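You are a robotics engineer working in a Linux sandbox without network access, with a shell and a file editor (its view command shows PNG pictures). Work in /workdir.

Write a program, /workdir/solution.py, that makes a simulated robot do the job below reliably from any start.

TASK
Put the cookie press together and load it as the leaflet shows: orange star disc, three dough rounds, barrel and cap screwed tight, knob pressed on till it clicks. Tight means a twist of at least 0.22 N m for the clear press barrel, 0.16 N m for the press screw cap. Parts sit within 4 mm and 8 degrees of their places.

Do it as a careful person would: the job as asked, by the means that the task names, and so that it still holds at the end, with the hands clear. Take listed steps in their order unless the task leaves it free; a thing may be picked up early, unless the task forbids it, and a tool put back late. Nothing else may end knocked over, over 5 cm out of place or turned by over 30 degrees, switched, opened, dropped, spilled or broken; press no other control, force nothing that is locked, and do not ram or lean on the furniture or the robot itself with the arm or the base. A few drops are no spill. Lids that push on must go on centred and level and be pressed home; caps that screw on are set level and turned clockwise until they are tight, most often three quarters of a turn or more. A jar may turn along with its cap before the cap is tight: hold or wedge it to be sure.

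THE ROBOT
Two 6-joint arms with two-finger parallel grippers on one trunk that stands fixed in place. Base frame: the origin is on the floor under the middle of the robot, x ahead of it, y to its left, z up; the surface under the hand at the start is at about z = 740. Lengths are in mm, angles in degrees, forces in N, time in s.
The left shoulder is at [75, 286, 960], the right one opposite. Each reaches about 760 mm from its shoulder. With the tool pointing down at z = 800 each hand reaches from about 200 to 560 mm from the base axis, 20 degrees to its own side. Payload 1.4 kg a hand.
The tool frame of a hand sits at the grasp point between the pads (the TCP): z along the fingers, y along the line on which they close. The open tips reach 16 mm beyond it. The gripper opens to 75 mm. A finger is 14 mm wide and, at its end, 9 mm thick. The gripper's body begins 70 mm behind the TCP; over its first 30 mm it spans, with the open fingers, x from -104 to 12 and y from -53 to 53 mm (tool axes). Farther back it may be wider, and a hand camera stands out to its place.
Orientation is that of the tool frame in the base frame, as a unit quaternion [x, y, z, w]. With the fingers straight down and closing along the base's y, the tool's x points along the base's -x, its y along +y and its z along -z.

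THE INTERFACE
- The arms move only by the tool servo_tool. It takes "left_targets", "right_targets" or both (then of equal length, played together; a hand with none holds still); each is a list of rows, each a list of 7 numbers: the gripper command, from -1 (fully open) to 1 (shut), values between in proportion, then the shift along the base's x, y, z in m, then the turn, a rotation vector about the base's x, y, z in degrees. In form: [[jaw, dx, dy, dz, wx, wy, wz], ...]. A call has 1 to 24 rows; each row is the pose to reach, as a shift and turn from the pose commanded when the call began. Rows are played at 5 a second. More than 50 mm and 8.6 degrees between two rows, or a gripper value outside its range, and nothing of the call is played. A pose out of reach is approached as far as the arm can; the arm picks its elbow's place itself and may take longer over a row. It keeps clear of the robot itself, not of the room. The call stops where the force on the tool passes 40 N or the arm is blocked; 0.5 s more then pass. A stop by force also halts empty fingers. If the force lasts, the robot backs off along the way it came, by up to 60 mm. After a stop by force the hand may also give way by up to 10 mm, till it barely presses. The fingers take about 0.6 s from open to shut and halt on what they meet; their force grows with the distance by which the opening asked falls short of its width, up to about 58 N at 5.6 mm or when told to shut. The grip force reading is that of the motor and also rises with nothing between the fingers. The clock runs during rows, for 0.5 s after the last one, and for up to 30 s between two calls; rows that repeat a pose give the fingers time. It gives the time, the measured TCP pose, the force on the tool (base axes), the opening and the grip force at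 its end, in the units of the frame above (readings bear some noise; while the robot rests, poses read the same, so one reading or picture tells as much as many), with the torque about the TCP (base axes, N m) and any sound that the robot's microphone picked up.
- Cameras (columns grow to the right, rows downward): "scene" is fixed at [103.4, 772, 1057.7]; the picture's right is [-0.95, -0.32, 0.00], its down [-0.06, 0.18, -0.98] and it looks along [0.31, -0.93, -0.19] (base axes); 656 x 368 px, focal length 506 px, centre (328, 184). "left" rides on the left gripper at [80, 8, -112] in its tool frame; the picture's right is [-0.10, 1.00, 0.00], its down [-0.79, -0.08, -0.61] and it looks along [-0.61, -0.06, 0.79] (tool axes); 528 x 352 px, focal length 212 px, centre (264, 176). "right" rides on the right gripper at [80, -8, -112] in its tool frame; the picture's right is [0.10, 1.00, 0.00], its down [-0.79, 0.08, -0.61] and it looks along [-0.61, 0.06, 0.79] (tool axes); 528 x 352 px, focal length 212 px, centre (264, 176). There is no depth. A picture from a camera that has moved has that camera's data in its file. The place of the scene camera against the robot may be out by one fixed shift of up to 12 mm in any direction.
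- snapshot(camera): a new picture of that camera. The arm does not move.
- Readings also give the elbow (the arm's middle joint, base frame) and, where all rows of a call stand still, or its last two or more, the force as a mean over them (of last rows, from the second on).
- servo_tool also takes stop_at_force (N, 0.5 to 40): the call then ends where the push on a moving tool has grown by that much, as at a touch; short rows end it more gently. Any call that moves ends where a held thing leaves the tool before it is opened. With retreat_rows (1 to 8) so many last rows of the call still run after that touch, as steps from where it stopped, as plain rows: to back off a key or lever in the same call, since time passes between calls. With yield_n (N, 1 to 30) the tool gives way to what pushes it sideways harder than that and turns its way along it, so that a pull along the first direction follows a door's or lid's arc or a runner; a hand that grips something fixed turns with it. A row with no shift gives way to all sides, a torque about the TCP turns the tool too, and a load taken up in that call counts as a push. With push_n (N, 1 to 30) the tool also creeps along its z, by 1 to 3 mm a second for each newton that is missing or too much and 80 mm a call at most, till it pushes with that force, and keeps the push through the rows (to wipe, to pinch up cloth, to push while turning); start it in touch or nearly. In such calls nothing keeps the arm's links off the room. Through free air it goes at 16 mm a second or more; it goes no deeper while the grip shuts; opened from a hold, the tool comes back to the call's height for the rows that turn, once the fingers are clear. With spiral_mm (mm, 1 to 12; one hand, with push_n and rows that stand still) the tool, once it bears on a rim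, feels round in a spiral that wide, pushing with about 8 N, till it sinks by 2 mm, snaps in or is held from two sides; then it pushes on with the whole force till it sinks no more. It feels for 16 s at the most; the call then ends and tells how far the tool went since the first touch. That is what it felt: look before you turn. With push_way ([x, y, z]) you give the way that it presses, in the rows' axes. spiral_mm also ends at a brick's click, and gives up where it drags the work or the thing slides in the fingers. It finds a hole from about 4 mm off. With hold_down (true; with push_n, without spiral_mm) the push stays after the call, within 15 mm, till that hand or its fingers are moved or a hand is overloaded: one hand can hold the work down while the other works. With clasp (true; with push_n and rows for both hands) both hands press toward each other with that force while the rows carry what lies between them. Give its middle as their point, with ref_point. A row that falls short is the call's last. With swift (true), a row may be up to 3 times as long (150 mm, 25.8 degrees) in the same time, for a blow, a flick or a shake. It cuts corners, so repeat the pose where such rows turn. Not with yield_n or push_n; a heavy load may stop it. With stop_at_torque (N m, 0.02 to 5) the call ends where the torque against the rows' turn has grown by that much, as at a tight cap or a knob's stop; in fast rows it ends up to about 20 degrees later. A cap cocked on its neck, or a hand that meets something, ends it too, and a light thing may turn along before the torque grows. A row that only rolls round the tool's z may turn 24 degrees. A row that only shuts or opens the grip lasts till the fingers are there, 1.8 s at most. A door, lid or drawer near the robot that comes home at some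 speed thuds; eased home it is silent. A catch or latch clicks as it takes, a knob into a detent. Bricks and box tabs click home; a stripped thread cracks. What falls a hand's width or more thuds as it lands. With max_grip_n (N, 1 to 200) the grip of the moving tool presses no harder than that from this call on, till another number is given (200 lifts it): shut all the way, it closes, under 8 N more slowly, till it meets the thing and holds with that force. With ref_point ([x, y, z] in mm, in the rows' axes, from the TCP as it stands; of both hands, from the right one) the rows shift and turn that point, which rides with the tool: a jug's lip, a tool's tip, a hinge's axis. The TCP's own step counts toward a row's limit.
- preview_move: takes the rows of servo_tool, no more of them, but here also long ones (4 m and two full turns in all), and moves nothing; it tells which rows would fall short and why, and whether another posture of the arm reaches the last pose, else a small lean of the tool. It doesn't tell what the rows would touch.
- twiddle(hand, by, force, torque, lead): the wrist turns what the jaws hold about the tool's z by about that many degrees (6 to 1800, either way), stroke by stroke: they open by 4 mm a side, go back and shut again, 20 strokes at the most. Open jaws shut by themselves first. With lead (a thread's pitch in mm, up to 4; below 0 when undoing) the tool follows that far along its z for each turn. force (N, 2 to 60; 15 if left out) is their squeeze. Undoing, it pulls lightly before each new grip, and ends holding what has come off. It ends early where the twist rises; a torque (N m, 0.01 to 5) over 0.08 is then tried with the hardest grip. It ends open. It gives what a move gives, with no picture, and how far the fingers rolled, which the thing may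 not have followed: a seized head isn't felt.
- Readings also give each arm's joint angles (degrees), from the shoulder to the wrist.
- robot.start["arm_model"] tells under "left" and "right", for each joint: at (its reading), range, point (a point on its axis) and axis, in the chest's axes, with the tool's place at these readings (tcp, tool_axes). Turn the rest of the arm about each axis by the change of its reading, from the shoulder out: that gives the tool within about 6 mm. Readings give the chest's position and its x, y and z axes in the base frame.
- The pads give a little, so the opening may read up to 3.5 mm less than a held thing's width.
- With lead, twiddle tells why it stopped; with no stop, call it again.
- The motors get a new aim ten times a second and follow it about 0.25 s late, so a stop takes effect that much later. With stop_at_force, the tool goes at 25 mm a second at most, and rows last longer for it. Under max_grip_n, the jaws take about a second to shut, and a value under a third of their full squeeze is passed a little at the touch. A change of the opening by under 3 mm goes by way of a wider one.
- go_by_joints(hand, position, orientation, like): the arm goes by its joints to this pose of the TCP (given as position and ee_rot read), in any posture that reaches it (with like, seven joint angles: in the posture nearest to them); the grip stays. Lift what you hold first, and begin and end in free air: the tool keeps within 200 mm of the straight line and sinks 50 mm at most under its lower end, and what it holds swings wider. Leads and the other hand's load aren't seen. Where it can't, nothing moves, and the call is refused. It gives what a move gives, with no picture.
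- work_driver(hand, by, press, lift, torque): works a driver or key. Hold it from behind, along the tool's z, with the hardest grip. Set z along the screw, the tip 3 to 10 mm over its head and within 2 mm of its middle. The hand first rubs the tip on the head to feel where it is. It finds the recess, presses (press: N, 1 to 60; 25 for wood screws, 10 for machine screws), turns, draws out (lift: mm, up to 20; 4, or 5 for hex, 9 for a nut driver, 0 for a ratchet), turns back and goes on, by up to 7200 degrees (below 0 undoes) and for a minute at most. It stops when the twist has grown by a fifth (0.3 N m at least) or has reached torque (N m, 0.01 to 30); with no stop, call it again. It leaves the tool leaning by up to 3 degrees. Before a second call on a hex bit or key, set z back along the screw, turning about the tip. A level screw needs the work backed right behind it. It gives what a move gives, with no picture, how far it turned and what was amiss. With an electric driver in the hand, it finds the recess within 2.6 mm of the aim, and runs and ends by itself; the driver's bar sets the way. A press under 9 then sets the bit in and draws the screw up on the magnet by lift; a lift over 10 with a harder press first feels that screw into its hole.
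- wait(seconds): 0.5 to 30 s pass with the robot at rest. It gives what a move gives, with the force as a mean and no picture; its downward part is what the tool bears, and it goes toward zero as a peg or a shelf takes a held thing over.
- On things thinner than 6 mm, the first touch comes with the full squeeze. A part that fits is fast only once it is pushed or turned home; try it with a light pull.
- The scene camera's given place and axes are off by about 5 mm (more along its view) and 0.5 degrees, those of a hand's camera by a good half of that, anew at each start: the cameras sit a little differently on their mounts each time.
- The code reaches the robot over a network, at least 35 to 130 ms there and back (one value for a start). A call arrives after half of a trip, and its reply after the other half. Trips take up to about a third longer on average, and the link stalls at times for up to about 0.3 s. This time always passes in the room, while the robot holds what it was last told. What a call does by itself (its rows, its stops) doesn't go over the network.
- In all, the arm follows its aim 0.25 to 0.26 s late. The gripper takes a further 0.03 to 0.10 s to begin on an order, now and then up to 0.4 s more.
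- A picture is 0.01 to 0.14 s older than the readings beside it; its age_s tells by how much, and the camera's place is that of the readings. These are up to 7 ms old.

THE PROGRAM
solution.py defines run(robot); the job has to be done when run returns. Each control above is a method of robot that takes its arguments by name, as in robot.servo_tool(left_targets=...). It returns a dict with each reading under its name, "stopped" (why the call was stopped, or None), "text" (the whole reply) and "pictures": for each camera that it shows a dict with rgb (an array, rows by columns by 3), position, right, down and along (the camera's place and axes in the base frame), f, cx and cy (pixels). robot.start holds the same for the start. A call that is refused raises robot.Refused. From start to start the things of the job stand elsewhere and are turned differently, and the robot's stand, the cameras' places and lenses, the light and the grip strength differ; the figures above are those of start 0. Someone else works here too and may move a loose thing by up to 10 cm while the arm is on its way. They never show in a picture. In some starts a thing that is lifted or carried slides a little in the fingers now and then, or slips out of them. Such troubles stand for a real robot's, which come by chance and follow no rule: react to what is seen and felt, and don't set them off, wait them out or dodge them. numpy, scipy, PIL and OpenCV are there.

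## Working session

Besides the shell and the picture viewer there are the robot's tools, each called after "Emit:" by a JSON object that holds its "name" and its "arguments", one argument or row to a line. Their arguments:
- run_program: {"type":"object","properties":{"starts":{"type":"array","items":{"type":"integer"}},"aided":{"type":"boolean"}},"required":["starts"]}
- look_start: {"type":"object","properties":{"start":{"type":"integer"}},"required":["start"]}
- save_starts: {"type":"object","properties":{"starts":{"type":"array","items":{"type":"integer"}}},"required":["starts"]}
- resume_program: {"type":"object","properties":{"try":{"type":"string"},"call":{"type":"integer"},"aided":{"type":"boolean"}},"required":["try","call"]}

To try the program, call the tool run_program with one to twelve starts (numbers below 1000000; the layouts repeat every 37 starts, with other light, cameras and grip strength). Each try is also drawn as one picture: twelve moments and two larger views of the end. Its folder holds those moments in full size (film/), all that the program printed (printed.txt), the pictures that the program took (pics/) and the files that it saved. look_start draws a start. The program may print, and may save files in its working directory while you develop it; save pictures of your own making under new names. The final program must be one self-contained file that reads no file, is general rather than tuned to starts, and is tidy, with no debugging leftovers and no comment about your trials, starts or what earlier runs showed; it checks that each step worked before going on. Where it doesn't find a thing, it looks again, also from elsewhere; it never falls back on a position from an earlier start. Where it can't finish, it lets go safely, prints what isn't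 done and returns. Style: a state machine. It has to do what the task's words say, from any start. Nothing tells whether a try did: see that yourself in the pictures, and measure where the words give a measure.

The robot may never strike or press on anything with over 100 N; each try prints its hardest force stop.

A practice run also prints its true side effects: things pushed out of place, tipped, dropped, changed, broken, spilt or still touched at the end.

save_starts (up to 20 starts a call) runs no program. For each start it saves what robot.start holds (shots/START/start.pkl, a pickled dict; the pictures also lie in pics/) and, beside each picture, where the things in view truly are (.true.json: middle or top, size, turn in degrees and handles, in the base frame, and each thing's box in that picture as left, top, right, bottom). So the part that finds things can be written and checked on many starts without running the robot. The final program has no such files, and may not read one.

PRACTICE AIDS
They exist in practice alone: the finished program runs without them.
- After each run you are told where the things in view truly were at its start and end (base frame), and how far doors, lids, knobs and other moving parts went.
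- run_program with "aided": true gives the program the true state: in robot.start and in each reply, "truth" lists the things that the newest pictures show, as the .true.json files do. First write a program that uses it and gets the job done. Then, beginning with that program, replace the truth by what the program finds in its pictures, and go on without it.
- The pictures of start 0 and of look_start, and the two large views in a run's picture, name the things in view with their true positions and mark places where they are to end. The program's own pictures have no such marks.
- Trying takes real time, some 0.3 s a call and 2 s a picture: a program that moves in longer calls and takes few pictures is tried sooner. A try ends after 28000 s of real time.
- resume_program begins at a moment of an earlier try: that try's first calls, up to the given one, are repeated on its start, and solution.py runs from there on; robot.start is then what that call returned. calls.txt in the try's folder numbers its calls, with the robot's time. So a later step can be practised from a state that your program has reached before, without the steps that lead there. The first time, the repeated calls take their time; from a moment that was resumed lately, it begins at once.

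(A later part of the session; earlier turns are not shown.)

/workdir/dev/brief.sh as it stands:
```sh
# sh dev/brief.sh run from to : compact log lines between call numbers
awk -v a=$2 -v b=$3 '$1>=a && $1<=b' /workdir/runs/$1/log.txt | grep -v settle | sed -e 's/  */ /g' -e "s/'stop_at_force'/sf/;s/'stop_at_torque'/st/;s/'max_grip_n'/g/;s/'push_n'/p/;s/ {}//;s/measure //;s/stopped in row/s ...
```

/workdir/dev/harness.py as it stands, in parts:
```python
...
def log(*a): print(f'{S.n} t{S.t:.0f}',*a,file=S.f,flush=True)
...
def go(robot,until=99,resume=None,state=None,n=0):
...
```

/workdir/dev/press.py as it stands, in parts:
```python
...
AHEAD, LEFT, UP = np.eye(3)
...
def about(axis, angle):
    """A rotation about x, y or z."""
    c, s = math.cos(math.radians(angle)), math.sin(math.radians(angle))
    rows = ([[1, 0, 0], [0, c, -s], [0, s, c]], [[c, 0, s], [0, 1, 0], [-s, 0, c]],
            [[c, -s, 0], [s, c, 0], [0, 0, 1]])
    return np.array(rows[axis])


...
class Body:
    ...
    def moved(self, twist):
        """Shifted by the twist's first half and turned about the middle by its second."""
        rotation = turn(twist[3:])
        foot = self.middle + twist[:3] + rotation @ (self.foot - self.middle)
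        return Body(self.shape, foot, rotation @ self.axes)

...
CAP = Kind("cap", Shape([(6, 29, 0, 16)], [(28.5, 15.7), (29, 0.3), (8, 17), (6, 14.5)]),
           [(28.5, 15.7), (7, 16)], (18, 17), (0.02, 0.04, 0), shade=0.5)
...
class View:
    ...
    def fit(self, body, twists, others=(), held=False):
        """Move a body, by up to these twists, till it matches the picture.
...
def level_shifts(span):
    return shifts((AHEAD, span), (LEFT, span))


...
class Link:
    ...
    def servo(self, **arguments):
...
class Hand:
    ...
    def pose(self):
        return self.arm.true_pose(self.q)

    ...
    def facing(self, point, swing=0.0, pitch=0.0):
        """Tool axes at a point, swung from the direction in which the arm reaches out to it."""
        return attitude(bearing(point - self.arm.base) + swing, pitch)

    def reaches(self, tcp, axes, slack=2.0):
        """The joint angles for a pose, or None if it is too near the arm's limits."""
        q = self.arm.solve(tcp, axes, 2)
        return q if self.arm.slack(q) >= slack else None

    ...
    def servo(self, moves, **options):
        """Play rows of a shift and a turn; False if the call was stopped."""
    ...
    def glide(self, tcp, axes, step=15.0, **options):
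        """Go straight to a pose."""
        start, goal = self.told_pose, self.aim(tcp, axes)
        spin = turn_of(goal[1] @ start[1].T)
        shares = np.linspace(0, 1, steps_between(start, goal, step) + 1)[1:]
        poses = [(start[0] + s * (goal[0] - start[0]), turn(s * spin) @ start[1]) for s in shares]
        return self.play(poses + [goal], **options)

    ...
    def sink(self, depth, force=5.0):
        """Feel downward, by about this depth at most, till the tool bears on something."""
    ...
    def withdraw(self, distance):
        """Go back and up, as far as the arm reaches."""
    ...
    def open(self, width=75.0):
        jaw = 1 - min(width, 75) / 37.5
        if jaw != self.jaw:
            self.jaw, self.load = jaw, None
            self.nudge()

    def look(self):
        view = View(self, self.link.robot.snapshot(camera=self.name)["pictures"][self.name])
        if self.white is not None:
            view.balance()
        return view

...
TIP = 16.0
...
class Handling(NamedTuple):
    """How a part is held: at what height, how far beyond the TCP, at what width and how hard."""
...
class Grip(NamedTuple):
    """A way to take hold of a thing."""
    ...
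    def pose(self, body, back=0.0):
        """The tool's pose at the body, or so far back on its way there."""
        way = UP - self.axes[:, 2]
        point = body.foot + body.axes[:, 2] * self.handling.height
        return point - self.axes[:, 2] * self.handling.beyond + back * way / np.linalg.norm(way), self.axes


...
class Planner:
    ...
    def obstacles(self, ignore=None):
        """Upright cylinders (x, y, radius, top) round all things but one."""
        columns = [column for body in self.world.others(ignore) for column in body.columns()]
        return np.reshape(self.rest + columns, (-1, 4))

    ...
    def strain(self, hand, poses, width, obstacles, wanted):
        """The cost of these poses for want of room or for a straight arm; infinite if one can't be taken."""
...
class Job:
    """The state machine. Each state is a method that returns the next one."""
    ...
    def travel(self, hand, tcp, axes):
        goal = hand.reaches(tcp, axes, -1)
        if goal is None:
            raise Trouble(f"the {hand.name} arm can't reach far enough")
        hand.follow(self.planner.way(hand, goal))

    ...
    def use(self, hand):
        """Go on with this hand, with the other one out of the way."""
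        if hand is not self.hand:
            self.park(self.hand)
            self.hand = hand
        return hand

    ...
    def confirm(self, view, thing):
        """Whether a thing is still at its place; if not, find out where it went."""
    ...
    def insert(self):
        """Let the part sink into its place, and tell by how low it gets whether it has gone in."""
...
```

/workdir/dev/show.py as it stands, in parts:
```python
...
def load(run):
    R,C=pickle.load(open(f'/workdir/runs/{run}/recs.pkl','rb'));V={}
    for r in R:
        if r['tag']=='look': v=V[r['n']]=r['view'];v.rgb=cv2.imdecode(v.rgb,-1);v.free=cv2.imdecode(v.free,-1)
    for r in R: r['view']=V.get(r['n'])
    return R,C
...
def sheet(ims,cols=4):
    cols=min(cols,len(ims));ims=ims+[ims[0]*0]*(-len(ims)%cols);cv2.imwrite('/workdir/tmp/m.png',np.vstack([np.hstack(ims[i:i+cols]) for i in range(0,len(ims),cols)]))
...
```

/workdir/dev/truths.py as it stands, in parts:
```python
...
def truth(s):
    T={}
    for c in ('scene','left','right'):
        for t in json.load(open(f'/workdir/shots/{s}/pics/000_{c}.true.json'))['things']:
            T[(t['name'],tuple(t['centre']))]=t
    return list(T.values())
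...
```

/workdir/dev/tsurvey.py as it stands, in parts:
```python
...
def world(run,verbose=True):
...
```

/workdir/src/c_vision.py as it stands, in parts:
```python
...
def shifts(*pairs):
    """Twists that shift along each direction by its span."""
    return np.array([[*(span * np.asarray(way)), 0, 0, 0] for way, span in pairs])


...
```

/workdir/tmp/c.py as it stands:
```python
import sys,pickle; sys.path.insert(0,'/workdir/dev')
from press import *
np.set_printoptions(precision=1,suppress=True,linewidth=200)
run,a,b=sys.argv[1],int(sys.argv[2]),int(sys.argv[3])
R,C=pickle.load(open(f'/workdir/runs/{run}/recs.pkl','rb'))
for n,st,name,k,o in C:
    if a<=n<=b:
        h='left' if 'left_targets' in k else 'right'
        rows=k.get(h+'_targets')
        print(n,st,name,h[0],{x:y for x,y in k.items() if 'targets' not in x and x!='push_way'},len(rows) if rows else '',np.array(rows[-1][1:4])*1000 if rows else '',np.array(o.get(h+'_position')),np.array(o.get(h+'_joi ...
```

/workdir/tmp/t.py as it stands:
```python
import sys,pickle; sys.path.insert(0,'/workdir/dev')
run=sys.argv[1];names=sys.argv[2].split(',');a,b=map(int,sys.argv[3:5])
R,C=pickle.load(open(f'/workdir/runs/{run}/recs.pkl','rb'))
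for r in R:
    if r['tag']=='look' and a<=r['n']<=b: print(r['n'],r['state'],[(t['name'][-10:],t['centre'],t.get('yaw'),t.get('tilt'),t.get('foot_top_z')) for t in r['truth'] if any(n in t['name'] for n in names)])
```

View /workdir/tmp/m.png

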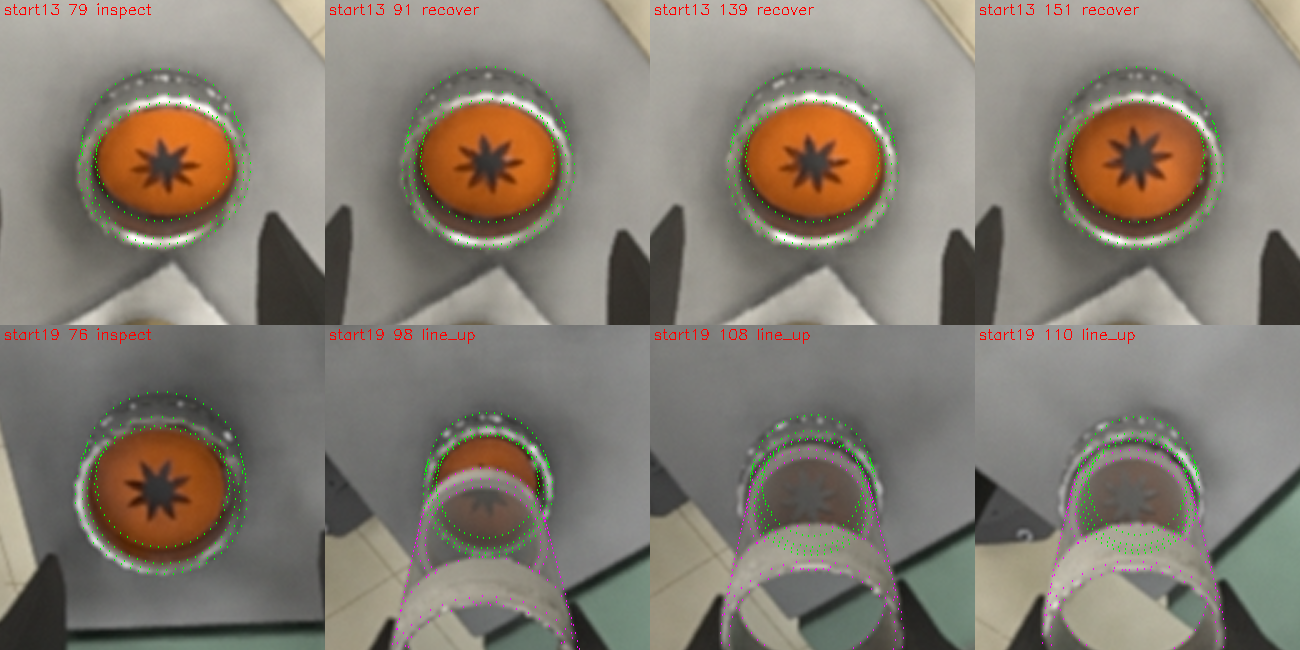

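```bash
cd /workdir; sh dev/brief.sh 037_start2 345 385 200; echo; grep -n "FETCH plunger" runs/037_start11/log.txt | head -2; sh dev/brief.sh 037_start11 255 460 170 | grep -v "\. [lr]" | head -50
```

```text
346 t563 press True q0.41 [467.4 332.3 740. ] moved [0.4 0.2 0. ] true [464, 325, 752] y-65 T0 z740 
346 t563 FETCH cap
346 t563 RELOCATE cap
350 t573 cap True q0.31 [ 754.5 -142.5 739.9] moved [-2.1 -2.3 0. ] true [745, -153, 748] y110 T0 z740 
356 t589 . r {g: 40} tcp [ 735.7 -147.3 766.4] yaw13 F [-1. -0.3 0. ] Tz 0.0 w 0.2 
356 t589 TROUBLE the fingers missed the cap
356 t589 RECOVER cap
362 t603 press True q0.40 [467.3 330.7 740. ] moved [ 0.2 -0.9 0. ] true [464, 325, 752] y-65 T0 z740 
362 t603 FETCH cap
362 t603 RELOCATE cap
362 t603 TROUBLE there is no way to take the cap
362 t603 RECOVER cap
365 t607 press True q0.42 [467.4 331.1 740. ] moved [ 0.2 -0.6 0. ] true [464, 325, 752] y-65 T0 z740 
365 t607 FETCH cap
365 t607 RELOCATE cap
365 t607 TROUBLE there is no way to take the cap
365 t607 RECOVER cap
368 t611 press True q0.42 [467.7 331.1 740. ] moved [ 0.5 -0.5 0. ] true [464, 325, 752] y-65 T0 z740 
368 t611 FETCH cap
368 t611 RELOCATE cap
368 t611 TROUBLE there is no way to take the cap
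368 t611 RECOVER cap
371 t616 press True q0.43 [467.3 331.8 740. ] moved [0.1 0.1 0. ] true [464, 325, 752] y-65 T0 z740 
371 t616 FETCH cap
371 t616 RELOCATE cap
371 t616 TROUBLE there is no way to take the cap
371 t616 RECOVER cap
374 t620 press True q0.41 [467.8 331.1 740. ] moved [ 0.5 -0.5 0. ] true [464, 325, 752] y-65 T0 z740 
374 t620 FETCH cap
374 t620 RELOCATE cap
374 t620 TROUBLE there is no way to take the cap
374 t620 RECOVER cap
377 t624 press True q0.40 [467.6 332.1 740. ] moved [0.3 0.4 0. ] true [464, 325, 752] y-65 T0 z740 
377 t624 FETCH cap
377 t624 RELOCATE cap
377 t624 TROUBLE there is no way to take the cap
377 t624 RECOVER cap
380 t628 press True q0.42 [467.4 332.2 740. ] moved [0.2 0.5 0. ] true [464, 325, 752] y-65 T0 z740 
380 t628 FETCH cap
380 t628 RELOCATE cap
380 t628 TROUBLE there is no way to take the cap
380 t628 GIVE_UP cap
380 t628 RECOVER cap
383 t632 press True q0.42 [467.4 332.7 740. ] moved [0.2 0.9 0. ] true [464, 325, 752] y-65 T0 z740 
384 t635 END 6

175:283 t473 FETCH plunger
209:358 t606 FETCH plunger
257 t432 cocoa round True q0.63 [ 478.2 -138.8 740. ] moved [-0.1 -0.3 0. ] true [472, -140, 752] y158 T0 z740 
257 t432 FETCH cocoa round
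262 t444 cocoa round True q0.71 [ 479.4 -138.6 740. ] moved [ 0.6 -0.1 0. ] true [472, -140, 752] y158 T0 z740 
268 t454 LINE_UP cocoa round
270 t457 press True q0.45 [ 366.4 -194.4 740. ] moved [-0.2 0.7 0. ] true [359, -196, 752] y4 T0 z740 ERR coc r out -0.2 side 0.3 z 0.1 pitch 0 T1
274 t464 INSERT cocoa round
277 t468 SUNK cocoa round to 96.1 want 98
280 t471 INSPECT cocoa round
283 t473 press True q0.44 [ 366.2 -194.3 740. ] moved [-0.4 0.4 0. ] true [359, -196, 752] y4 T0 z740 
283 t473 filling cocoa round
283 t473 FETCH plunger
286 t480 plunger False q0.06 [263.1 109.5 740.2] moved [0. 0. 0.] true [257, 109, 785] y-109 T0 z740 
286 t480 TRACE plunger False [263.1 109.5 740.2] true [257, 109, 785] y-109 T0 z740
291 t488 TRACE plunger False [263.1 109.5 740.2] true [257, 109, 785] y-109 T0 z740
293 t492 TRACE plunger False [263.1 109.5 740.2] true [257, 109, 785] y-109 T0 z740
295 t496 TRACE plunger True [262.9 110.3 740. ] true [257, 109, 785] y-109 T0 z740
298 t502 plunger False q0.09 [262.9 110.3 740. ] moved [0. 0. 0.] true [257, 109, 785] y-109 T0 z740 
298 t502 TRACE plunger False [262.9 110.3 740. ] true [257, 109, 785] y-109 T0 z740
303 t510 TRACE plunger False [262.9 110.3 740. ] true [257, 109, 785] y-109 T0 z740
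305 t514 TRACE plunger False [262.9 110.3 740. ] true [257, 109, 785] y-109 T0 z740
307 t518 TRACE plunger True [262.1 110.3 740. ] true [257, 109, 785] y-109 T0 z740
310 t524 plunger False q0.06 [262.1 110.3 740. ] moved [0. 0. 0.] true [257, 109, 785] y-109 T0 z740 
310 t524 TRACE plunger False [262.1 110.3 740. ] true [257, 109, 785] y-109 T0 z740
315 t532 TRACE plunger False [262.1 110.3 740. ] true [257, 109, 785] y-109 T0 z740
317 t534 TRACE plunger False [262.1 110.3 740. ] true [257, 109, 785] y-109 T0 z740
319 t537 TRACE plunger True [262.5 109.7 740. ] true [257, 109, 785] y-109 T0 z740
322 t543 plunger False q0.06 [262.5 109.7 740. ] moved [0. 0. 0.] true [257, 109, 785] y-109 T0 z740 
322 t543 TRACE plunger False [262.5 109.7 740. ] true [257, 109, 785] y-109 T0 z740
327 t550 TRACE plunger False [262.5 109.7 740. ] true [257, 109, 785] y-109 T0 z740
329 t555 TRACE plunger False [262.5 109.7 740. ] true [257, 109, 785] y-109 T0 z740
331 t558 TRACE plunger True [262.6 110.3 740. ] true [257, 109, 785] y-109 T0 z740
334 t565 plunger False q0.09 [262.6 110.3 740. ] moved [0. 0. 0.] true [257, 109, 785] y-109 T0 z740 
334 t565 TRACE plunger False [262.6 110.3 740. ] true [257, 109, 785] y-109 T0 z740
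339 t573 TRACE plunger False [262.6 110.3 740. ] true [257, 109, 785] y-109 T0 z740
341 t577 TRACE plunger False [262.6 110.3 740. ] true [257, 109, 785] y-109 T0 z740
343 t581 TRACE plunger True [262.3 110. 740. ] true [257, 109, 785] y-109 T0 z740
346 t587 plunger False q0.07 [262.3 110. 740. ] moved [0. 0. 0.] true [257, 109, 785] y-109 T0 z740 
346 t587 TRACE plunger False [262.3 110. 740. ] true [257, 109, 785] y-109 T0 z740
351 t595 TRACE plunger False [262.3 110. 740. ] true [257, 109, 785] y-109 T0 z740
353 t599 TRACE plunger False [262.3 110. 740. ] true [257, 109, 785] y-109 T0 z740
355 t602 TRACE plunger True [262.2 110.1 740. ] true [257, 109, 785] y-109 T0 z740
355 t602 TROUBLE the plunger doesn't stay put
355 t602 RECOVER plunger
358 t606 press True q0.44 [ 366.6 -196.1 740. ] moved [ 0.1 -0.8 0. ] true [359, -196, 752] y4 T0 z740 
358 t606 FETCH plunger
358 t606 RELOCATE plunger
362 t616 plunger True q0.28 [263.4 108.7 740. ] moved [0. 0. 0.] true [257, 109, 785] y-109 T0 z740 
374 t632 SUNK plunger to -0.7 want 0
378 t636 plunger True q0.37 [341.4 148.6 740. ] moved [ 0. -0.1 0. ] true [335, 148, 785] y-94 T0 z740 
378 t636 FETCH plunger
```

```bash
cd /workdir; sh dev/brief.sh 037_start24 392 450 200; python3 tmp/t.py 037_start24 "knob,plunger,cap" 400 450
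```

```text
392 t670 press True q0.39 [335.2 -46.9 740. ] moved [0. 0. 0.] true [341, -48, 752] y174 T0 z740 
392 t670 FETCH knob
392 t670 RELOCATE knob
395 t677 knob True q0.47 [622. -76.1 739.9] moved [-0. -1. 0.] true [629, -77, 754] y-165 T0 z740 
398 t682 . r {g: 200} tcp [618.8 -77.1 768.1] yaw22 F [-2.3 -0.8 -0.7] Tz -0.01 w 34.1 
403 t687 LOAD [ 8.8 0.3 32.2] d [-2.7 0.9 6.3] pitch 30.8 d1.0 w 34.1 true [585, -144, 789] y-171 T0 z774
405 t690 . r {p: 5.0} foot [ 582.7 -141.3 747. ] yaw17 F [ 0.1 0. -0.9] Tz -0.01 w 34.1 
406 t691 . r {p: 5.0} foot [ 583.4 -140.6 739.8] yaw17 F [ 0.6 -0.5 0.4] Tz -0.02 w 34.1 
407 t693 . r {p: 5.0} foot [ 585.4 -140.6 735.9] yaw17 F [-1.5 -0.5 3. ] Tz -0.01 w 34.1 
408 t694 . r {p: 5.0} foot [ 587.9 -139.1 735.7] yaw17 F [-2.5 -0.5 3.5] Tz -0.01 w 34.1 
408 t694 SUNK knob to -4.3 want 0
412 t698 knob True q0.44 [ 582.8 -141.1 740. ] moved [ 0.1 -0.1 0. ] true [591, -143, 754] y-171 T0 z740 
412 t698 FETCH knob
415 t700 knob True q0.52 [ 584.1 -140.7 740. ] moved [0.5 0.1 0. ] true [591, -143, 754] y-171 T0 z740 
419 t706 . r {g: 200} tcp [ 579.6 -141.2 766.8] yaw17 F [-2.5 -0.8 -0.4] Tz 0.0 w 34.0 
422 t710 LINE_UP knob
424 t713 press True q0.43 [335.1 -47. 740. ] moved [-0.1 0.1 0. ] true [341, -48, 752] y174 T0 z740 ERR kno r out 1.4 side -0.3 z -1.0 pitch 19 T1
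425 t715 INSERT knob
426 t717 . r {p: 5.0} foot [334.8 -45.9 908.6] yaw43 F [ 0.6 -0.2 0.3] Tz 0.0 w 34.0 
427 t718 . r {p: 5.0} foot [335.7 -45.7 901.9] yaw43 F [2. 2.4 3.1] Tz 0.01 w 34.0 
428 t719 . r {p: 5.0} foot [336.1 -45.6 900. ] yaw43 F [0.9 0.3 7.4] Tz 0.05 w 34.0 {'heard': 'snap'}
429 t720 . r {p: 5.0} foot [336.2 -45.7 900.2] yaw43 F [1.1 0.4 4.8] Tz -0.01 w 34.0 
429 t720 SUNK knob to 160.2 want 165
430 t721 . r foot [335.3 -46.4 901.2] yaw43 F [-1.9 -1.1 -1.8] Tz -0.04 w 34.0 
431 t722 . r tcp [329.8 -50.8 927.7] yaw43 F [-0.5 -1.6 -0.7] Tz -0.01 w 60.0 
432 t724 . r tcp [323.6 -56.9 972.4] yaw43 F [-1. -0.6 -1.6] Tz -0.03 w 60.0 
432 t724 INSPECT knob
435 t727 press True q0.39 [335.3 -46.7 740. ] moved [0.1 0.1 0. ] true [341, -48, 752] y174 T0 z740 
435 t727 FINISH 
437 t728 press True q0.38 [335.3 -46.6 740. ] moved [-0. 0.3 0. ] true [341, -48, 752] y174 T0 z740 
438 t733 END 8
403 relocate [('ss plunger', [341.0, -48.0, 870.0], -80.0, 0, [825.0, 915.0]), (' screw cap', [341.0, -48.0, 845.0], 27.0, 0, [836.0, 853.0]), ('press knob', [585.0, -144.0, 789.0], -171.0, 0, [774.0, 803.0])]
412 relocate [('ss plunger', [341.0, -48.0, 870.0], -80.0, 0, [825.0, 915.0]), (' screw cap', [341.0, -48.0, 845.0], 27.0, 0, [836.0, 853.0]), ('press knob', [591.0, -143.0, 754.0], -171.0, 0, [740.0, 768.0])]
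415 fetch [('ss plunger', [341.0, -48.0, 870.0], -80.0, 0, [825.0, 915.0]), (' screw cap', [341.0, -48.0, 845.0], 27.0, 0, [836.0, 853.0]), ('press knob', [591.0, -143.0, 754.0], -171.0, 0, [740.0, 768.0])]
420 fetch [('ss plunger', [341.0, -48.0, 870.0], -80.0, 0, [825.0, 915.0]), (' screw cap', [341.0, -48.0, 845.0], 27.0, 0, [836.0, 853.0]), ('press knob', [590.0, -142.0, 756.0], -171.0, 0, [742.0, 770.0])]
424 line_up [('ss plunger', [341.0, -48.0, 870.0], -80.0, 0, [825.0, 915.0]), (' screw cap', [341.0, -48.0, 845.0], 27.0, 0, [836.0, 853.0]), ('press knob', [343.0, -50.0, 959.0], -146.0, 1, [945.0, 973.0])]
435 inspect [('ss plunger', [341.0, -48.0, 870.0], -80.0, 0, [825.0, 915.0]), (' screw cap', [341.0, -48.0, 845.0], 27.0, 0, [836.0, 853.0]), ('press knob', [341.0, -48.0, 919.0], -149.0, 0, [905.0, 933.0])]
437 finish [('ss plunger', [341.0, -48.0, 870.0], -80.0, 0, [825.0, 915.0]), (' screw cap', [341.0, -48.0, 845.0], 27.0, 0, [836.0, 853.0]), ('press knob', [341.0, -48.0, 919.0], -149.0, 0, [905.0, 933.0])]
```

```bash
cd /workdir; python3 dev/show.py full 037_start11 286 362 037_start2 350 ; python3 tmp/c.py 037_start2 347 357;python3 tmp/c.py 037_start11 284 287
```

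```text
347 relocate servo_tool l {} 10 [-236.   63.   35.] [229.1 388.3 999.2] [-26.8  -8.6   0.  108.   80.   89.3  -5.6] [-0.1 -0.5 -0.2] None {}
348 relocate servo_tool r {} 1 [0. 0. 0.] [ 214.7 -382.5 1001.6] [-28.5  -6.4   0.  106.9  85.1  88.3  -4.6] [0.2 0.2 0.4] None {}
349 relocate servo_tool r {} 21 [ 494.6  217.2 -204.1] [ 707.6 -165.2  797.9] [11.5 68.   0.  52.5  9.7 88.3 -2.1] [-1.4 -0.3  0.9] None {}
350 relocate snapshot r {'camera': 'right'}   None None None None {'taken': ''}
351 relocate servo_tool r {} 3 [  9.5  -0.9 -20.3] [ 717.  -165.1  777.4] [11.3 73.1  0.  47.2  9.5 88.3 -2.4] [-1.   0.1  0.2] None {}
352 relocate servo_tool r {'stop_at_force': 12} 22 [ 13.1   1.6 -24.4] [ 732.3 -163.4  755.3] [11.2 82.2  0.  34.  13.1 88.2 -2.4] [-0.4  1.1  0.9] None {}
353 relocate servo_tool r {'stop_at_force': 12} 8 [-2.2 -0.1 -2.3] [ 730.9 -163.9  750.8] [11.2 82.   0.  35.5 11.8 88.2 -2.4] [1.4 0.1 0.5] None {}
354 relocate servo_tool r {} 4 [-0.8  0.4  2.2] [ 729.3 -163.5  751. ] [11.1 82.4  0.  34.1 13.6 87.6 -2.4] [1.2 0.1 0.2] None {}
355 relocate servo_tool r {} 11 [0.8 0.  2. ] [ 729.6 -163.6  753.4] [11.1 81.5  0.  35.6 12.5 87.9 -2.5] [-0.2 -0.2  0.6] None {}
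356 relocate servo_tool r {'max_grip_n': 40} 2 [0. 0. 0.] [ 730.  -163.9  753.9] [11.1 81.2  0.  36.4 11.8 87.8 -2.4] [-1.  -0.3  0. ] None {}
357 recover servo_tool r {} 1 [0. 0. 0.] [ 730.1 -164.1  753.8] [11.1 81.3  0.  36.2 11.9 87.8 -2.4] [-1.   0.5  0.7] None {}
284 fetch servo_tool r {} 1 [0. 0. 0.] [ 359.7 -198.5  896.5] [19.1 23.8  0.  95.3 63.1 91.   0.8] [ 0.5  1.2 -0.2] None {}
285 fetch servo_tool r {} 13 [-97.2 300.8 -28.6] [261.8 102.6 870.2] [ 66.2  57.7   0.   44.3  79.6  90.5 -27.5] [-1.1 -1.7  0.1] None {}
286 fetch snapshot r {'camera': 'right'}   None None None None {'taken': ''}
287 fetch servo_tool r {} 1 [0. 0. 0.] [262.  103.1 870.6] [ 66.2  58.3   0.   43.   80.4  90.5 -27.5] [-0.2 -2.1  0. ] None {}
```

View /workdir/tmp/m.png

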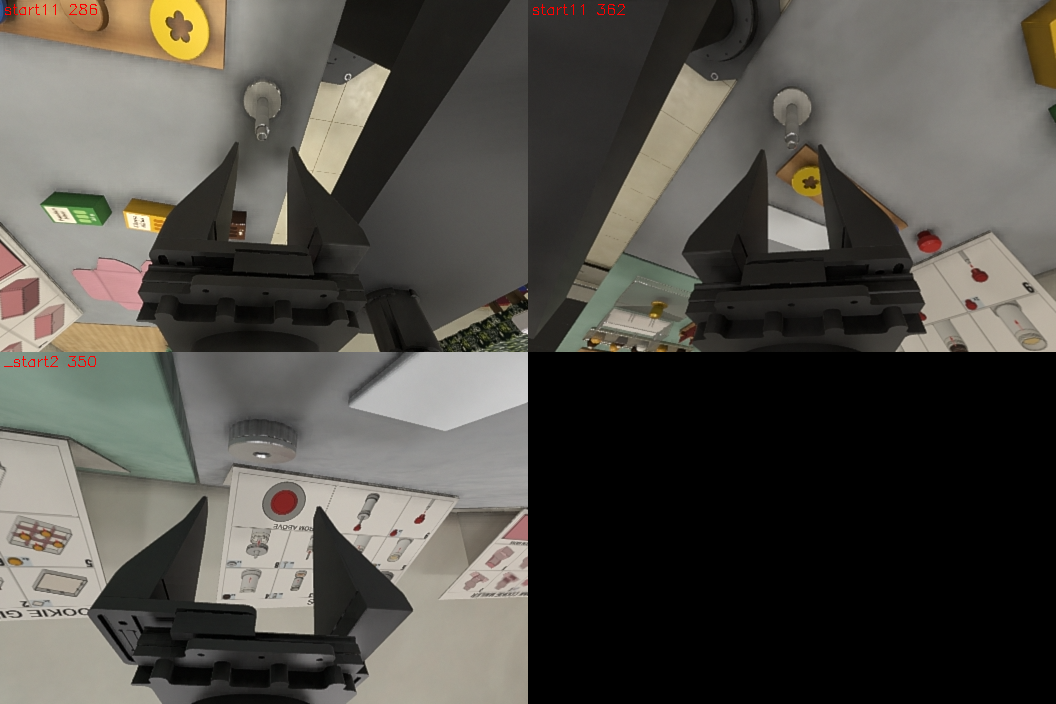

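```bash
cd /workdir; cat dev/truths.py; cat dev/tplan2.py; ls shots | tr '\n' ' '
```

```text
import json,glob,pickle
import numpy as np
def truth(s):
    T={}
    for c in ('scene','left','right'):
        for t in json.load(open(f'/workdir/shots/{s}/pics/000_{c}.true.json'))['things']:
            T[(t['name'],tuple(t['centre']))]=t
    return list(T.values())
if __name__=='__main__':
  short={'press foot ring':'ring','orange star disc':'disc','cocoa dough round':'co','vanilla dough round':'va','press plunger':'pl','clear press barrel':'bar','press screw cap':'cap','red press knob':'knob','small white board':'board','wooden disc rest':'rest'}
  for s in range(40):
    T=truth(s)
    o=[]
    for n,k in short.items():
        for t in T:
            if t['name']==n: o.append(f"{k}({t['centre'][0]:.0f},{t['centre'][1]:.0f},{t['foot_top_z'][0]:.0f}"+(f",y{t['yaw']:.0f}" if k in('board','rest') else '')+(f" T{t['tilt']}" if t['tilt'] else '')+")")
    print(s,' '.join(o))
  print({t['name'] for s in range(40) for t in truth(s)})
from tplan import *
for s in map(int,sys.argv[1:]):
    t0=time.time();J=fake(s);P=J.planner;o=[]
    try: place,J.main=P.site(J.press,J.hands)
    except Trouble as e: print(s,e);continue
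    mv=apart(place,J.press.body.foot);o.append(f"{J.main.name[0]}{apart(place,J.main.arm.base):.0f}/{apart(place,J.other(J.main).arm.base):.0f}")
    def tell(t,g,pre=''):
        if g is None: o.append(pre+t.kind.name.upper()+'!!');return
        J.hand=g.hand;p=np.degrees(np.arccos(-g.axes[2,2]));c=P.strain(g.hand,[g.pose(t.body,b) for b in(0,25,50)],g.handling.opening,P.obstacles(t),16);e=min(g.hand.reaches(*g.pose(t.body,b))[2] for b in(0,50))
        if p>26+20*(t.kind is DISC) or c>12 or e<42 or pre: o.append(f"{pre}{t.kind.name[:3]}:{g.hand.name[0]}{p:.0f}"+(f"(c{c:.0f})" if c>12 else '')+(f"e{e:.0f}" if e<42 else ''))
    if mv>5: tell(J.press,J.best_grip(J.press,HANDLING[RING],place))
    J.press.body=Body(RING.shape,place)
    for k,st in list(enumerate(STEPS))[:int(__import__("os").environ.get("K",9))]:
        J.done=k;J.moves=0;J.part=t=min([t for t in J.world.things if t.kind is st.kind],key=lambda t:apart(t.body.foot,place));J.before=J.press.kind
        for _ in range(4):
            g=J.press_grip()
            if g: break
            H=HANDLING[t.kind];g=J.best_grip(t,H) or J.best_grip(t,H.stretched());tell(t,g,'>')
            if not g: break
            t.body=Body(t.body.shape,P.spot(t,g.hand,J.main));J.moves+=1
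        tell(t,g)
        if g:
            L=g.handling.load(t.kind.shape,np.degrees(np.arccos(-g.axes[2,2]))-st.lean);c,sw=P.delivery(g.hand,L,place,(st.release,st.mouth+st.gap),J.press)
            if c>15: o.append(f'{t.kind.name[:3]}-d{c:.0f}')
        J.world.things.remove(t);J.restack(st.seat)
        if st.twist:
            h=J.main;g=J.screwing_grip();h.load=g.handling.load(J.press.kind.shape,0)
            c=P.strain(h,[upright(h,h.load,place+z*UP,sw) for sw,z in((110,0),(110,50),(0,0),(-110,0),(-110,50))],75,P.obstacles(J.press),16)
            if c>10: o.append(f'screw{c:.0f}')
            J.world.things.remove(J.press);setpose(J,h,h.reaches(*g.pose(J.press.body)))
            try: m,p=P.meeting(h,J.other(h))
            except Trouble: o.append('MEET!!')
            J.world.things.append(J.press);h.load=None
    print(s,*o,flush=True)
0 1 10 11 12 13 14 15 16 17 18 19 2 20 21 22 23 24 25 26 27 28 29 3 30 31 32 33 34 35 36 37 38 39 4 5 6 7 8 9 
```

```bash
cd /workdir/dev; python3 - <<'E'
from truths import *
rows=[]
for s in range(37):
    for t in truth(s):
        if any(k in t['name'] for k in('press','dough','orange star')) and 'leaf' not in t['name']:
            c=t['centre'];d=min(np.hypot(c[0]-60,c[1]-y) for y in(300,-300));rows.append((round(d),s,t['name'][-8:],c[:2]))
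for r in sorted(rows)[::-1][:24]: print(r)
print([ (r[1],r[2],r[3]) for r in sorted(rows,key=lambda r:r[3][0])[:12]])
E
```

```text
(701, 2, 'crew cap', [745.0, -153.0])
(689, 2, ' plunger', [744.0, 221.0])
(677, 3, 'ess knob', [693.0, 60.0])
(664, 3, 'gh round', [690.0, -89.0])
(662, 2, 's barrel', [676.0, 58.0])
(655, 13, 'crew cap', [686.0, -106.0])
(651, 14, 's barrel', [653.0, 31.0])
(642, 20, ' plunger', [647.0, 41.0])
(635, 19, 'crew cap', [625.0, 11.0])
(634, 22, 'ess knob', [675.0, -146.0])
(631, 13, 'ess knob', [689.0, 344.0])
(630, 9, 'oot ring', [624.0, -19.0])
(628, 18, 'gh round', [636.0, 51.0])
(624, 10, 's barrel', [657.0, -117.0])
(623, 22, 'gh round', [643.0, -79.0])
(622, 24, 'gh round', [645.0, 88.0])
(619, 11, 'gh round', [607.0, 10.0])
(617, 33, 'gh round', [621.0, -43.0])
(615, 14, 'crew cap', [673.0, -245.0])
(614, 20, 'crew cap', [657.0, -155.0])
(611, 24, 'ess knob', [629.0, -77.0])
(610, 10, ' plunger', [618.0, -54.0])
(608, 12, 'gh round', [606.0, 32.0])
(599, 22, 'crew cap', [609.0, 60.0])
[(15, 'gh round', [203.0, -80.0]), (21, 's barrel', [210.0, 84.0]), (4, 'gh round', [214.0, -50.0]), (35, 'gh round', [216.0, -125.0]), (31, 'oot ring', [230.0, 14.0]), (17, 'gh round', [235.0, -244.0]), (26, 'gh round', [235.0, 39.0]), (15, 'gh round', [239.0, -277.0]), (29, 'gh round', [240.0, 205.0]), (7, 'ess knob', [241.0, -114.0]), (8, 'gh round', [241.0, -112.0]), (23, 'gh round', [243.0, -272.0])]
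```

```bash
cd /workdir; ls runs/037_start2/job_3*; cat > tmp/t2.py <<'E'
import sys,pickle; sys.path.insert(0,'/workdir/dev')
from show import *
np.set_printoptions(precision=1,suppress=True,linewidth=200)
J=pickle.load(open('/workdir/runs/037_start2/job_346.pkl','rb'))
R,C=load('037_start2')
H=J.hands[1];print(H.arm.errors)
cap=[t for t in J.world.things if t.kind is CAP][0]
r=[r for r in R if r['n']==350 and r['tag']=='measure'][0];v=r['view']
print(r['body'].foot,v.eye)
b,q=v.fit(r['body'],np.vstack([level_shifts(8),shifts((UP,5))]));print(b.foot,q)
ray=r['body'].middle-v.eye;ray/=np.linalg.norm(ray)
for s in (-10,-7,-4,0,4,7,10):
    b,q=v.fit(r['body'].moved(np.append(s*ray,[0,0,0])),shifts((v.axes[:,0],1.5),(v.axes[:,1],1.5)));print(s,b.foot,round(q,3))
cap.body=r['body']
for p in (45,50,52.5,55):
  for more in (0,4,8,12,16):
    h=Handling(11-more*math.cos(math.radians(p)),11.5+more,58,40);g=Grip(H,H.facing(cap.body.foot,0,p),h);q=H.reaches(*g.pose(cap.body))
    t,a=g.pose(cap.body)
    print(p,more,None if q is None else round(q[2]),'cam z %.0f'%((t+a@[80,0,-112])[2]-740),end=' | ')
  print()
for t in J.world.things: print(t.kind.name,t.body.foot)
print([(t['name'],t['centre']) for t in r['truth']])
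E
python3 tmp/t2.py
```

```text
runs/037_start2/job_30.pkl
runs/037_start2/job_304.pkl
runs/037_start2/job_322.pkl
runs/037_start2/job_346.pkl
runs/037_start2/job_356.pkl
runs/037_start2/job_362.pkl
runs/037_start2/job_365.pkl
runs/037_start2/job_368.pkl
runs/037_start2/job_371.pkl
runs/037_start2/job_374.pkl
runs/037_start2/job_377.pkl
runs/037_start2/job_380.pkl
[-6.4  0.8  0.6  0.   0.   0.   1.3 -0.4 -0.8 -4.7  1.5  2.   0.1  0.   0.1]
[ 754.5 -142.5  739.9] [ 582.7 -184.8  810.1]
[ 760.7 -139.5  738. ] 0.4350666226186141
-10 [ 745.6 -145.6  743.1] 0.252
-7 [ 748.3 -144.6  742.3] 0.282
-4 [ 750.9 -143.6  741.4] 0.299
0 [ 754.4 -142.2  740.2] 0.317
4 [ 757.8 -140.4  739.1] 0.405
7 [ 760.5 -139.5  738.1] 0.435
10 [ 763.3 -138.8  736.9] 0.4
45 0 None cam z 42 | 45 4 None cam z 42 | 45 8 None cam z 42 | 45 12 None cam z 42 | 45 16 None cam z 42 | 
50 0 None cam z 29 | 50 4 None cam z 29 | 50 8 None cam z 29 | 50 12 None cam z 29 | 50 16 None cam z 29 | 
52.5 0 None cam z 23 | 52.5 4 None cam z 23 | 52.5 8 None cam z 23 | 52.5 12 None cam z 23 | 52.5 16 27 cam z 23 | 
55 0 None cam z 16 | 55 4 23 cam z 16 | 55 8 30 cam z 16 | 55 12 35 cam z 16 | 55 16 38 cam z 16 | 
blue disc [643.3 180.9 757.5]
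yellow disc [484.4 177.4 758.1]
knob [495.2 251.6 739.9]
cap [ 754.5 -142.5  739.9]
press [467.4 332.3 740. ]
[('press foot ring', [464.0, 325.0, 752.0]), ('orange star disc', [464.0, 326.0, 750.0]), ('cocoa dough round', [464.0, 327.0, 813.0]), ('vanilla dough round', [464.0, 324.0, 789.0]), ('cocoa dough round', [463.0, 326.0, 765.0]), ('press plunger', [464.0, 325.0, 870.0]), ('clear press barrel', [464.0, 325.0, 800.0]), ('press screw cap', [745.0, -153.0, 748.0]), ('red press knob', [490.0, 244.0, 754.0]), ('small white board', [563.0, -86.0, 743.0]), ('clear square lid', [533.0, -372.0, 760.0]), ('leaflet', [949.0, 44.0, 873.0]), ('red divider strip', [699.0, -477.0, 760.0]), ('red divider strip', [666.0, -477.0, 760.0]), ('red divider strip', [732.0, -477.0, 760.0]), ('wooden strip rack', [716.0, -477.0, 749.0])]
```

```bash
cd /workdir; cat > solution.py <<'E'
import sys; sys.path.insert(0,'/workdir/dev')
from harness import *
def draw(self):
    part=[t for t in self.world.things if t.kind is CAP][0]
    hand=self.use(self.hands[1]);hand.open(4)
    handling=Handling(part.body.shape.height+10,TIP,-20,0)
    for p in (50,55,60):
        for roll in (75,90,-75,-90):
            g=Grip(hand,hand.facing(part.body.foot,0,p)@about(2,roll),handling)
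            q=hand.reaches(*g.pose(part.body))
            log(p,roll,q,self.planner.strain(hand,[g.pose(part.body,b) for b in (0,25,50)],4,self.planner.obstacles(part),16))
    grip=Grip(hand,hand.facing(part.body.foot,0,55)@about(2,90),handling)
    self.travel(hand,*grip.pose(part.body,50))
    log(self.confirm(hand.look(),part))
    hand.glide(*grip.pose(part.body),8)
    hand.look()
    hand.sink(10)
    hand.look()
    back=hand.facing(part.body.foot)[:,0]
    hand.servo([(s*back,np.zeros(3)) for s in range(3,67,3)],push_n=4,push_way=list(-UP))
    hand.look()
    hand.withdraw(50)
    self.confirm(hand.look(),part)
Job.draw=draw
def run(robot): go(robot,resume='/workdir/runs/037_start2/job_346.pkl',state='draw',n=346)
E
```

```text
(no output)
```

Emit:
{"name": "resume_program", "arguments": {
  "try": "037_start2",
  "call": 346,
  "aided": true
}}

```text
start 2: the program ran to its end; ended at 589 s after 13 calls; force stops 0; side effects: none; picture: runs/040_start2/film.png
truly, at the start (base frame, mm): press foot ring middle [522.0, 28.0, 752.0], turned -71.0 degrees; orange star disc middle [558.0, 171.0, 760.0], turned -90.0 degrees; cocoa dough round middle [410.0, -169.0, 752.0], turned -38.0 degrees; vanilla dough round middle [499.0, -175.0, 752.0], turned -98.0 degrees; cocoa dough round middle [435.0, 88.0, 752.0], turned 126.0 degrees; press plunger middle [744.0, 221.0, 785.0], turned 84.0 degrees; clear press barrel middle [676.0, 58.0, 787.0], turned 87.0 degrees; press screw cap middle [745.0, -153.0, 748.0], turned 110.0 degrees; red press knob middle [490.0, 244.0, 754.0], turned -20.0 degrees; yellow flower disc middle [478.0, 170.0, 760.0], turned -90.0 degrees; wooden disc rest middle [558.0, 171.0, 749.0], turned -90.0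 degrees; brown carton middle [488.0, 414.0, 754.0], turned -86.0 degrees; small white board middle [563.0, -86.0, 743.0], turned -90.0 degrees; blue clover disc middle [638.0, 171.0, 760.0], turned -90.0 degrees; yellow carton middle [598.0, 414.0, 754.0], turned -95.0 degrees; clear square lid middle [533.0, -372.0, 760.0], turned -90.0 degrees
truly, at the end (base frame, mm): press foot ring middle [469.0, 329.0, 752.0], turned -65.0 degrees; cocoa dough round middle [468.0, 329.0, 813.0], turned 25.0 degrees; vanilla dough round middle [469.0, 329.0, 789.0], turned -35.0 degrees; cocoa dough round middle [468.0, 328.0, 765.0], turned 149.0 degrees; press plunger middle [504.0, 334.0, 858.0], turned 102.0 degrees; clear press barrel middle [469.0, 329.0, 800.0], turned -79.0 degrees; press screw cap middle [727.0, -156.0, 748.0], turned 110.0 degrees; red press knob middle [490.0, 244.0, 754.0], turned -20.0 degrees; small white board middle [563.0, -86.0, 743.0], turned -90.0 degrees; clear square lid middle [533.0, -372.0, 760.0], turned -90.0 degrees; red divider strip middle [666.0, -477.0, 760.0], turned -90.0 degrees; wooden strip rack middle [716.0, -477.0, 749.0], turned -90.0 degrees; leaflet middle [949.0, 44.0, 873.0], turned -90.0 degrees; blue clover disc middle [638.0, 171.0, 760.0], turned -90.0 degrees; brown carton middle [488.0, 414.0, 754.0], turned -86.0 degrees; wooden disc rest middle [558.0, 171.0, 749.0], turned -90.0 degrees
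truly, parts that move: pink cookie mailer right inner wall turns from 90 (shut) to 0 (open) degrees: -0 at the start, -0 to -0 on the way, -0 at the end; pink cookie mailer right front ear turns from 90 (shut) to 0 (open) degrees: -0 at the start, -0 to -0 on the way, -0 at the end; pink cookie mailer right wall top turns from 90 (shut) to 0 (open) degrees: -0 at the start, -0 to -0 on the way, -0 at the end
done 6 t 588.8 cpu 2
```

```bash
cd /workdir; cut -c1-200 runs/040_start2/log.txt; sed -n 1,20p runs/040_start2/calls.txt | head -3; python3 tmp/t.py 040_start2 "plunger,cap" 340 400; python3 tmp/t.py 037_start2 "plunger" 335 400;  python3 - <<'E'
import sys; sys.path.insert(0,'dev')
from show import *
R,C=load('040_start2');print([r['n'] for r in R if r['tag']=='look'])
sheet([r['view'].rgb[...,::-1].copy() for r in R if r['tag']=='look'],3)
E
```

```text
348 t572 50 75 [ 7.3 87.  24.3 23.5 85.1 70.1] 78.75489562892751
348 t572 50 90 [ 7.1 82.6 35.4 16.7 85.  85. ] 18.622292540649116
348 t572 50 -75 [ 15.6  86.6  25.1  23.   91.4 -74.6] 72.71326360927365
348 t572 50 -90 [ 15.8  82.4  35.9  16.5  91.6 -89.4] 17.155639147350694
348 t572 55 75 [ 7.2 80.2 42.3  7.2 84.8 70.4] 2.2248595767093993
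348 t572 55 90 [ 7.  79.  47.1  3.6 84.6 85.3] 0.0
348 t572 55 -75 [ 15.6  80.   42.7   7.   91.7 -74.8] 1.8628328448590195
348 t572 55 -90 [ 15.8  78.9  47.4   3.5  91.9 -89.7] 0.0
348 t572 60 75 [ 7.2 78.2 51.1 -4.6 84.5 70.7] 0.0
348 t572 60 90 [ 7.  78.  54.  -7.3 84.4 85.6] 0.0
348 t572 60 -75 [ 15.7  78.1  51.4  -4.7  91.9 -75.1] 0.0
348 t572 60 -90 [ 15.9  77.9  54.3  -7.4  92.1 -90. ] 0.0
350 t577   measure cap True q0.47 [ 757.8 -138.6  739.9] moved [-0.1  0.6  0. ] true [745, -153, 748] y110 T0 z740 
350 t577 True
353 t580    . r {'push_n': 5.0} tcp [ 746.6 -140.9  769.8] yaw-77 F [-6.  -1.1  2. ] Tz 0.03 w 2.6  
354 t582    . r {'push_n': 5.0} tcp [ 750.7 -141.4  769.3] yaw-77 F [-9.5 -1.2  3.7] Tz -0.02 w 2.6  
356 t587    . r {'push_n': 4} tcp [ 723.3 -148.4  773.7] yaw-78 F [ 1.9  0.1 -1.1] Tz -0.01 w 2.7 stopped in row 22 (right hand): the arm was blocked (hand on something outside); the comma 
359 t589   measure cap False q0.05 [ 757.9 -139.2  739.9] moved [0. 0. 0.] true [727, -156, 748] y110 T0 z740 
359 t589   TRACE cap True [ 737.9 -143.8  740. ] true [727, -156, 748] y110 T0 z740
359 t589 END 6
1 3.1 s servo_tool
2 4.5 s servo_tool
3 4.5 s snapshot
350  [('ss plunger', [504.0, 334.0, 858.0], 102.0, 71, [821.0, 895.0]), (' screw cap', [745.0, -153.0, 748.0], 110.0, 0, [740.0, 757.0])]
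352  [('ss plunger', [504.0, 334.0, 858.0], 102.0, 71, [821.0, 895.0]), (' screw cap', [745.0, -153.0, 748.0], 110.0, 0, [740.0, 757.0])]
355  [('ss plunger', [504.0, 334.0, 858.0], 102.0, 71, [821.0, 895.0]), (' screw cap', [750.0, -152.0, 748.0], 110.0, 0, [740.0, 757.0])]
357  [('ss plunger', [504.0, 334.0, 858.0], 102.0, 71, [821.0, 895.0]), (' screw cap', [727.0, -156.0, 748.0], 110.0, 0, [740.0, 757.0])]
359  [('ss plunger', [504.0, 334.0, 858.0], 102.0, 71, [821.0, 895.0]), (' screw cap', [727.0, -156.0, 748.0], 110.0, 0, [740.0, 757.0])]
346 inspect [('ss plunger', [464.0, 325.0, 870.0], 99.0, 0, [825.0, 915.0])]
350 relocate [('ss plunger', [464.0, 325.0, 870.0], 99.0, 0, [825.0, 915.0])]
362 recover [('ss plunger', [464.0, 325.0, 870.0], 99.0, 0, [825.0, 915.0])]
365 recover [('ss plunger', [464.0, 325.0, 870.0], 99.0, 0, [825.0, 915.0])]
368 recover [('ss plunger', [464.0, 325.0, 870.0], 99.0, 0, [825.0, 915.0])]
371 recover [('ss plunger', [464.0, 325.0, 870.0], 99.0, 0, [825.0, 915.0])]
374 recover [('ss plunger', [464.0, 325.0, 870.0], 99.0, 0, [825.0, 915.0])]
377 recover [('ss plunger', [464.0, 325.0, 870.0], 99.0, 0, [825.0, 915.0])]
380 recover [('ss plunger', [464.0, 325.0, 870.0], 99.0, 0, [825.0, 915.0])]
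383 recover [('ss plunger', [464.0, 325.0, 870.0], 99.0, 0, [825.0, 915.0])]
[350, 352, 355, 357, 359]
```

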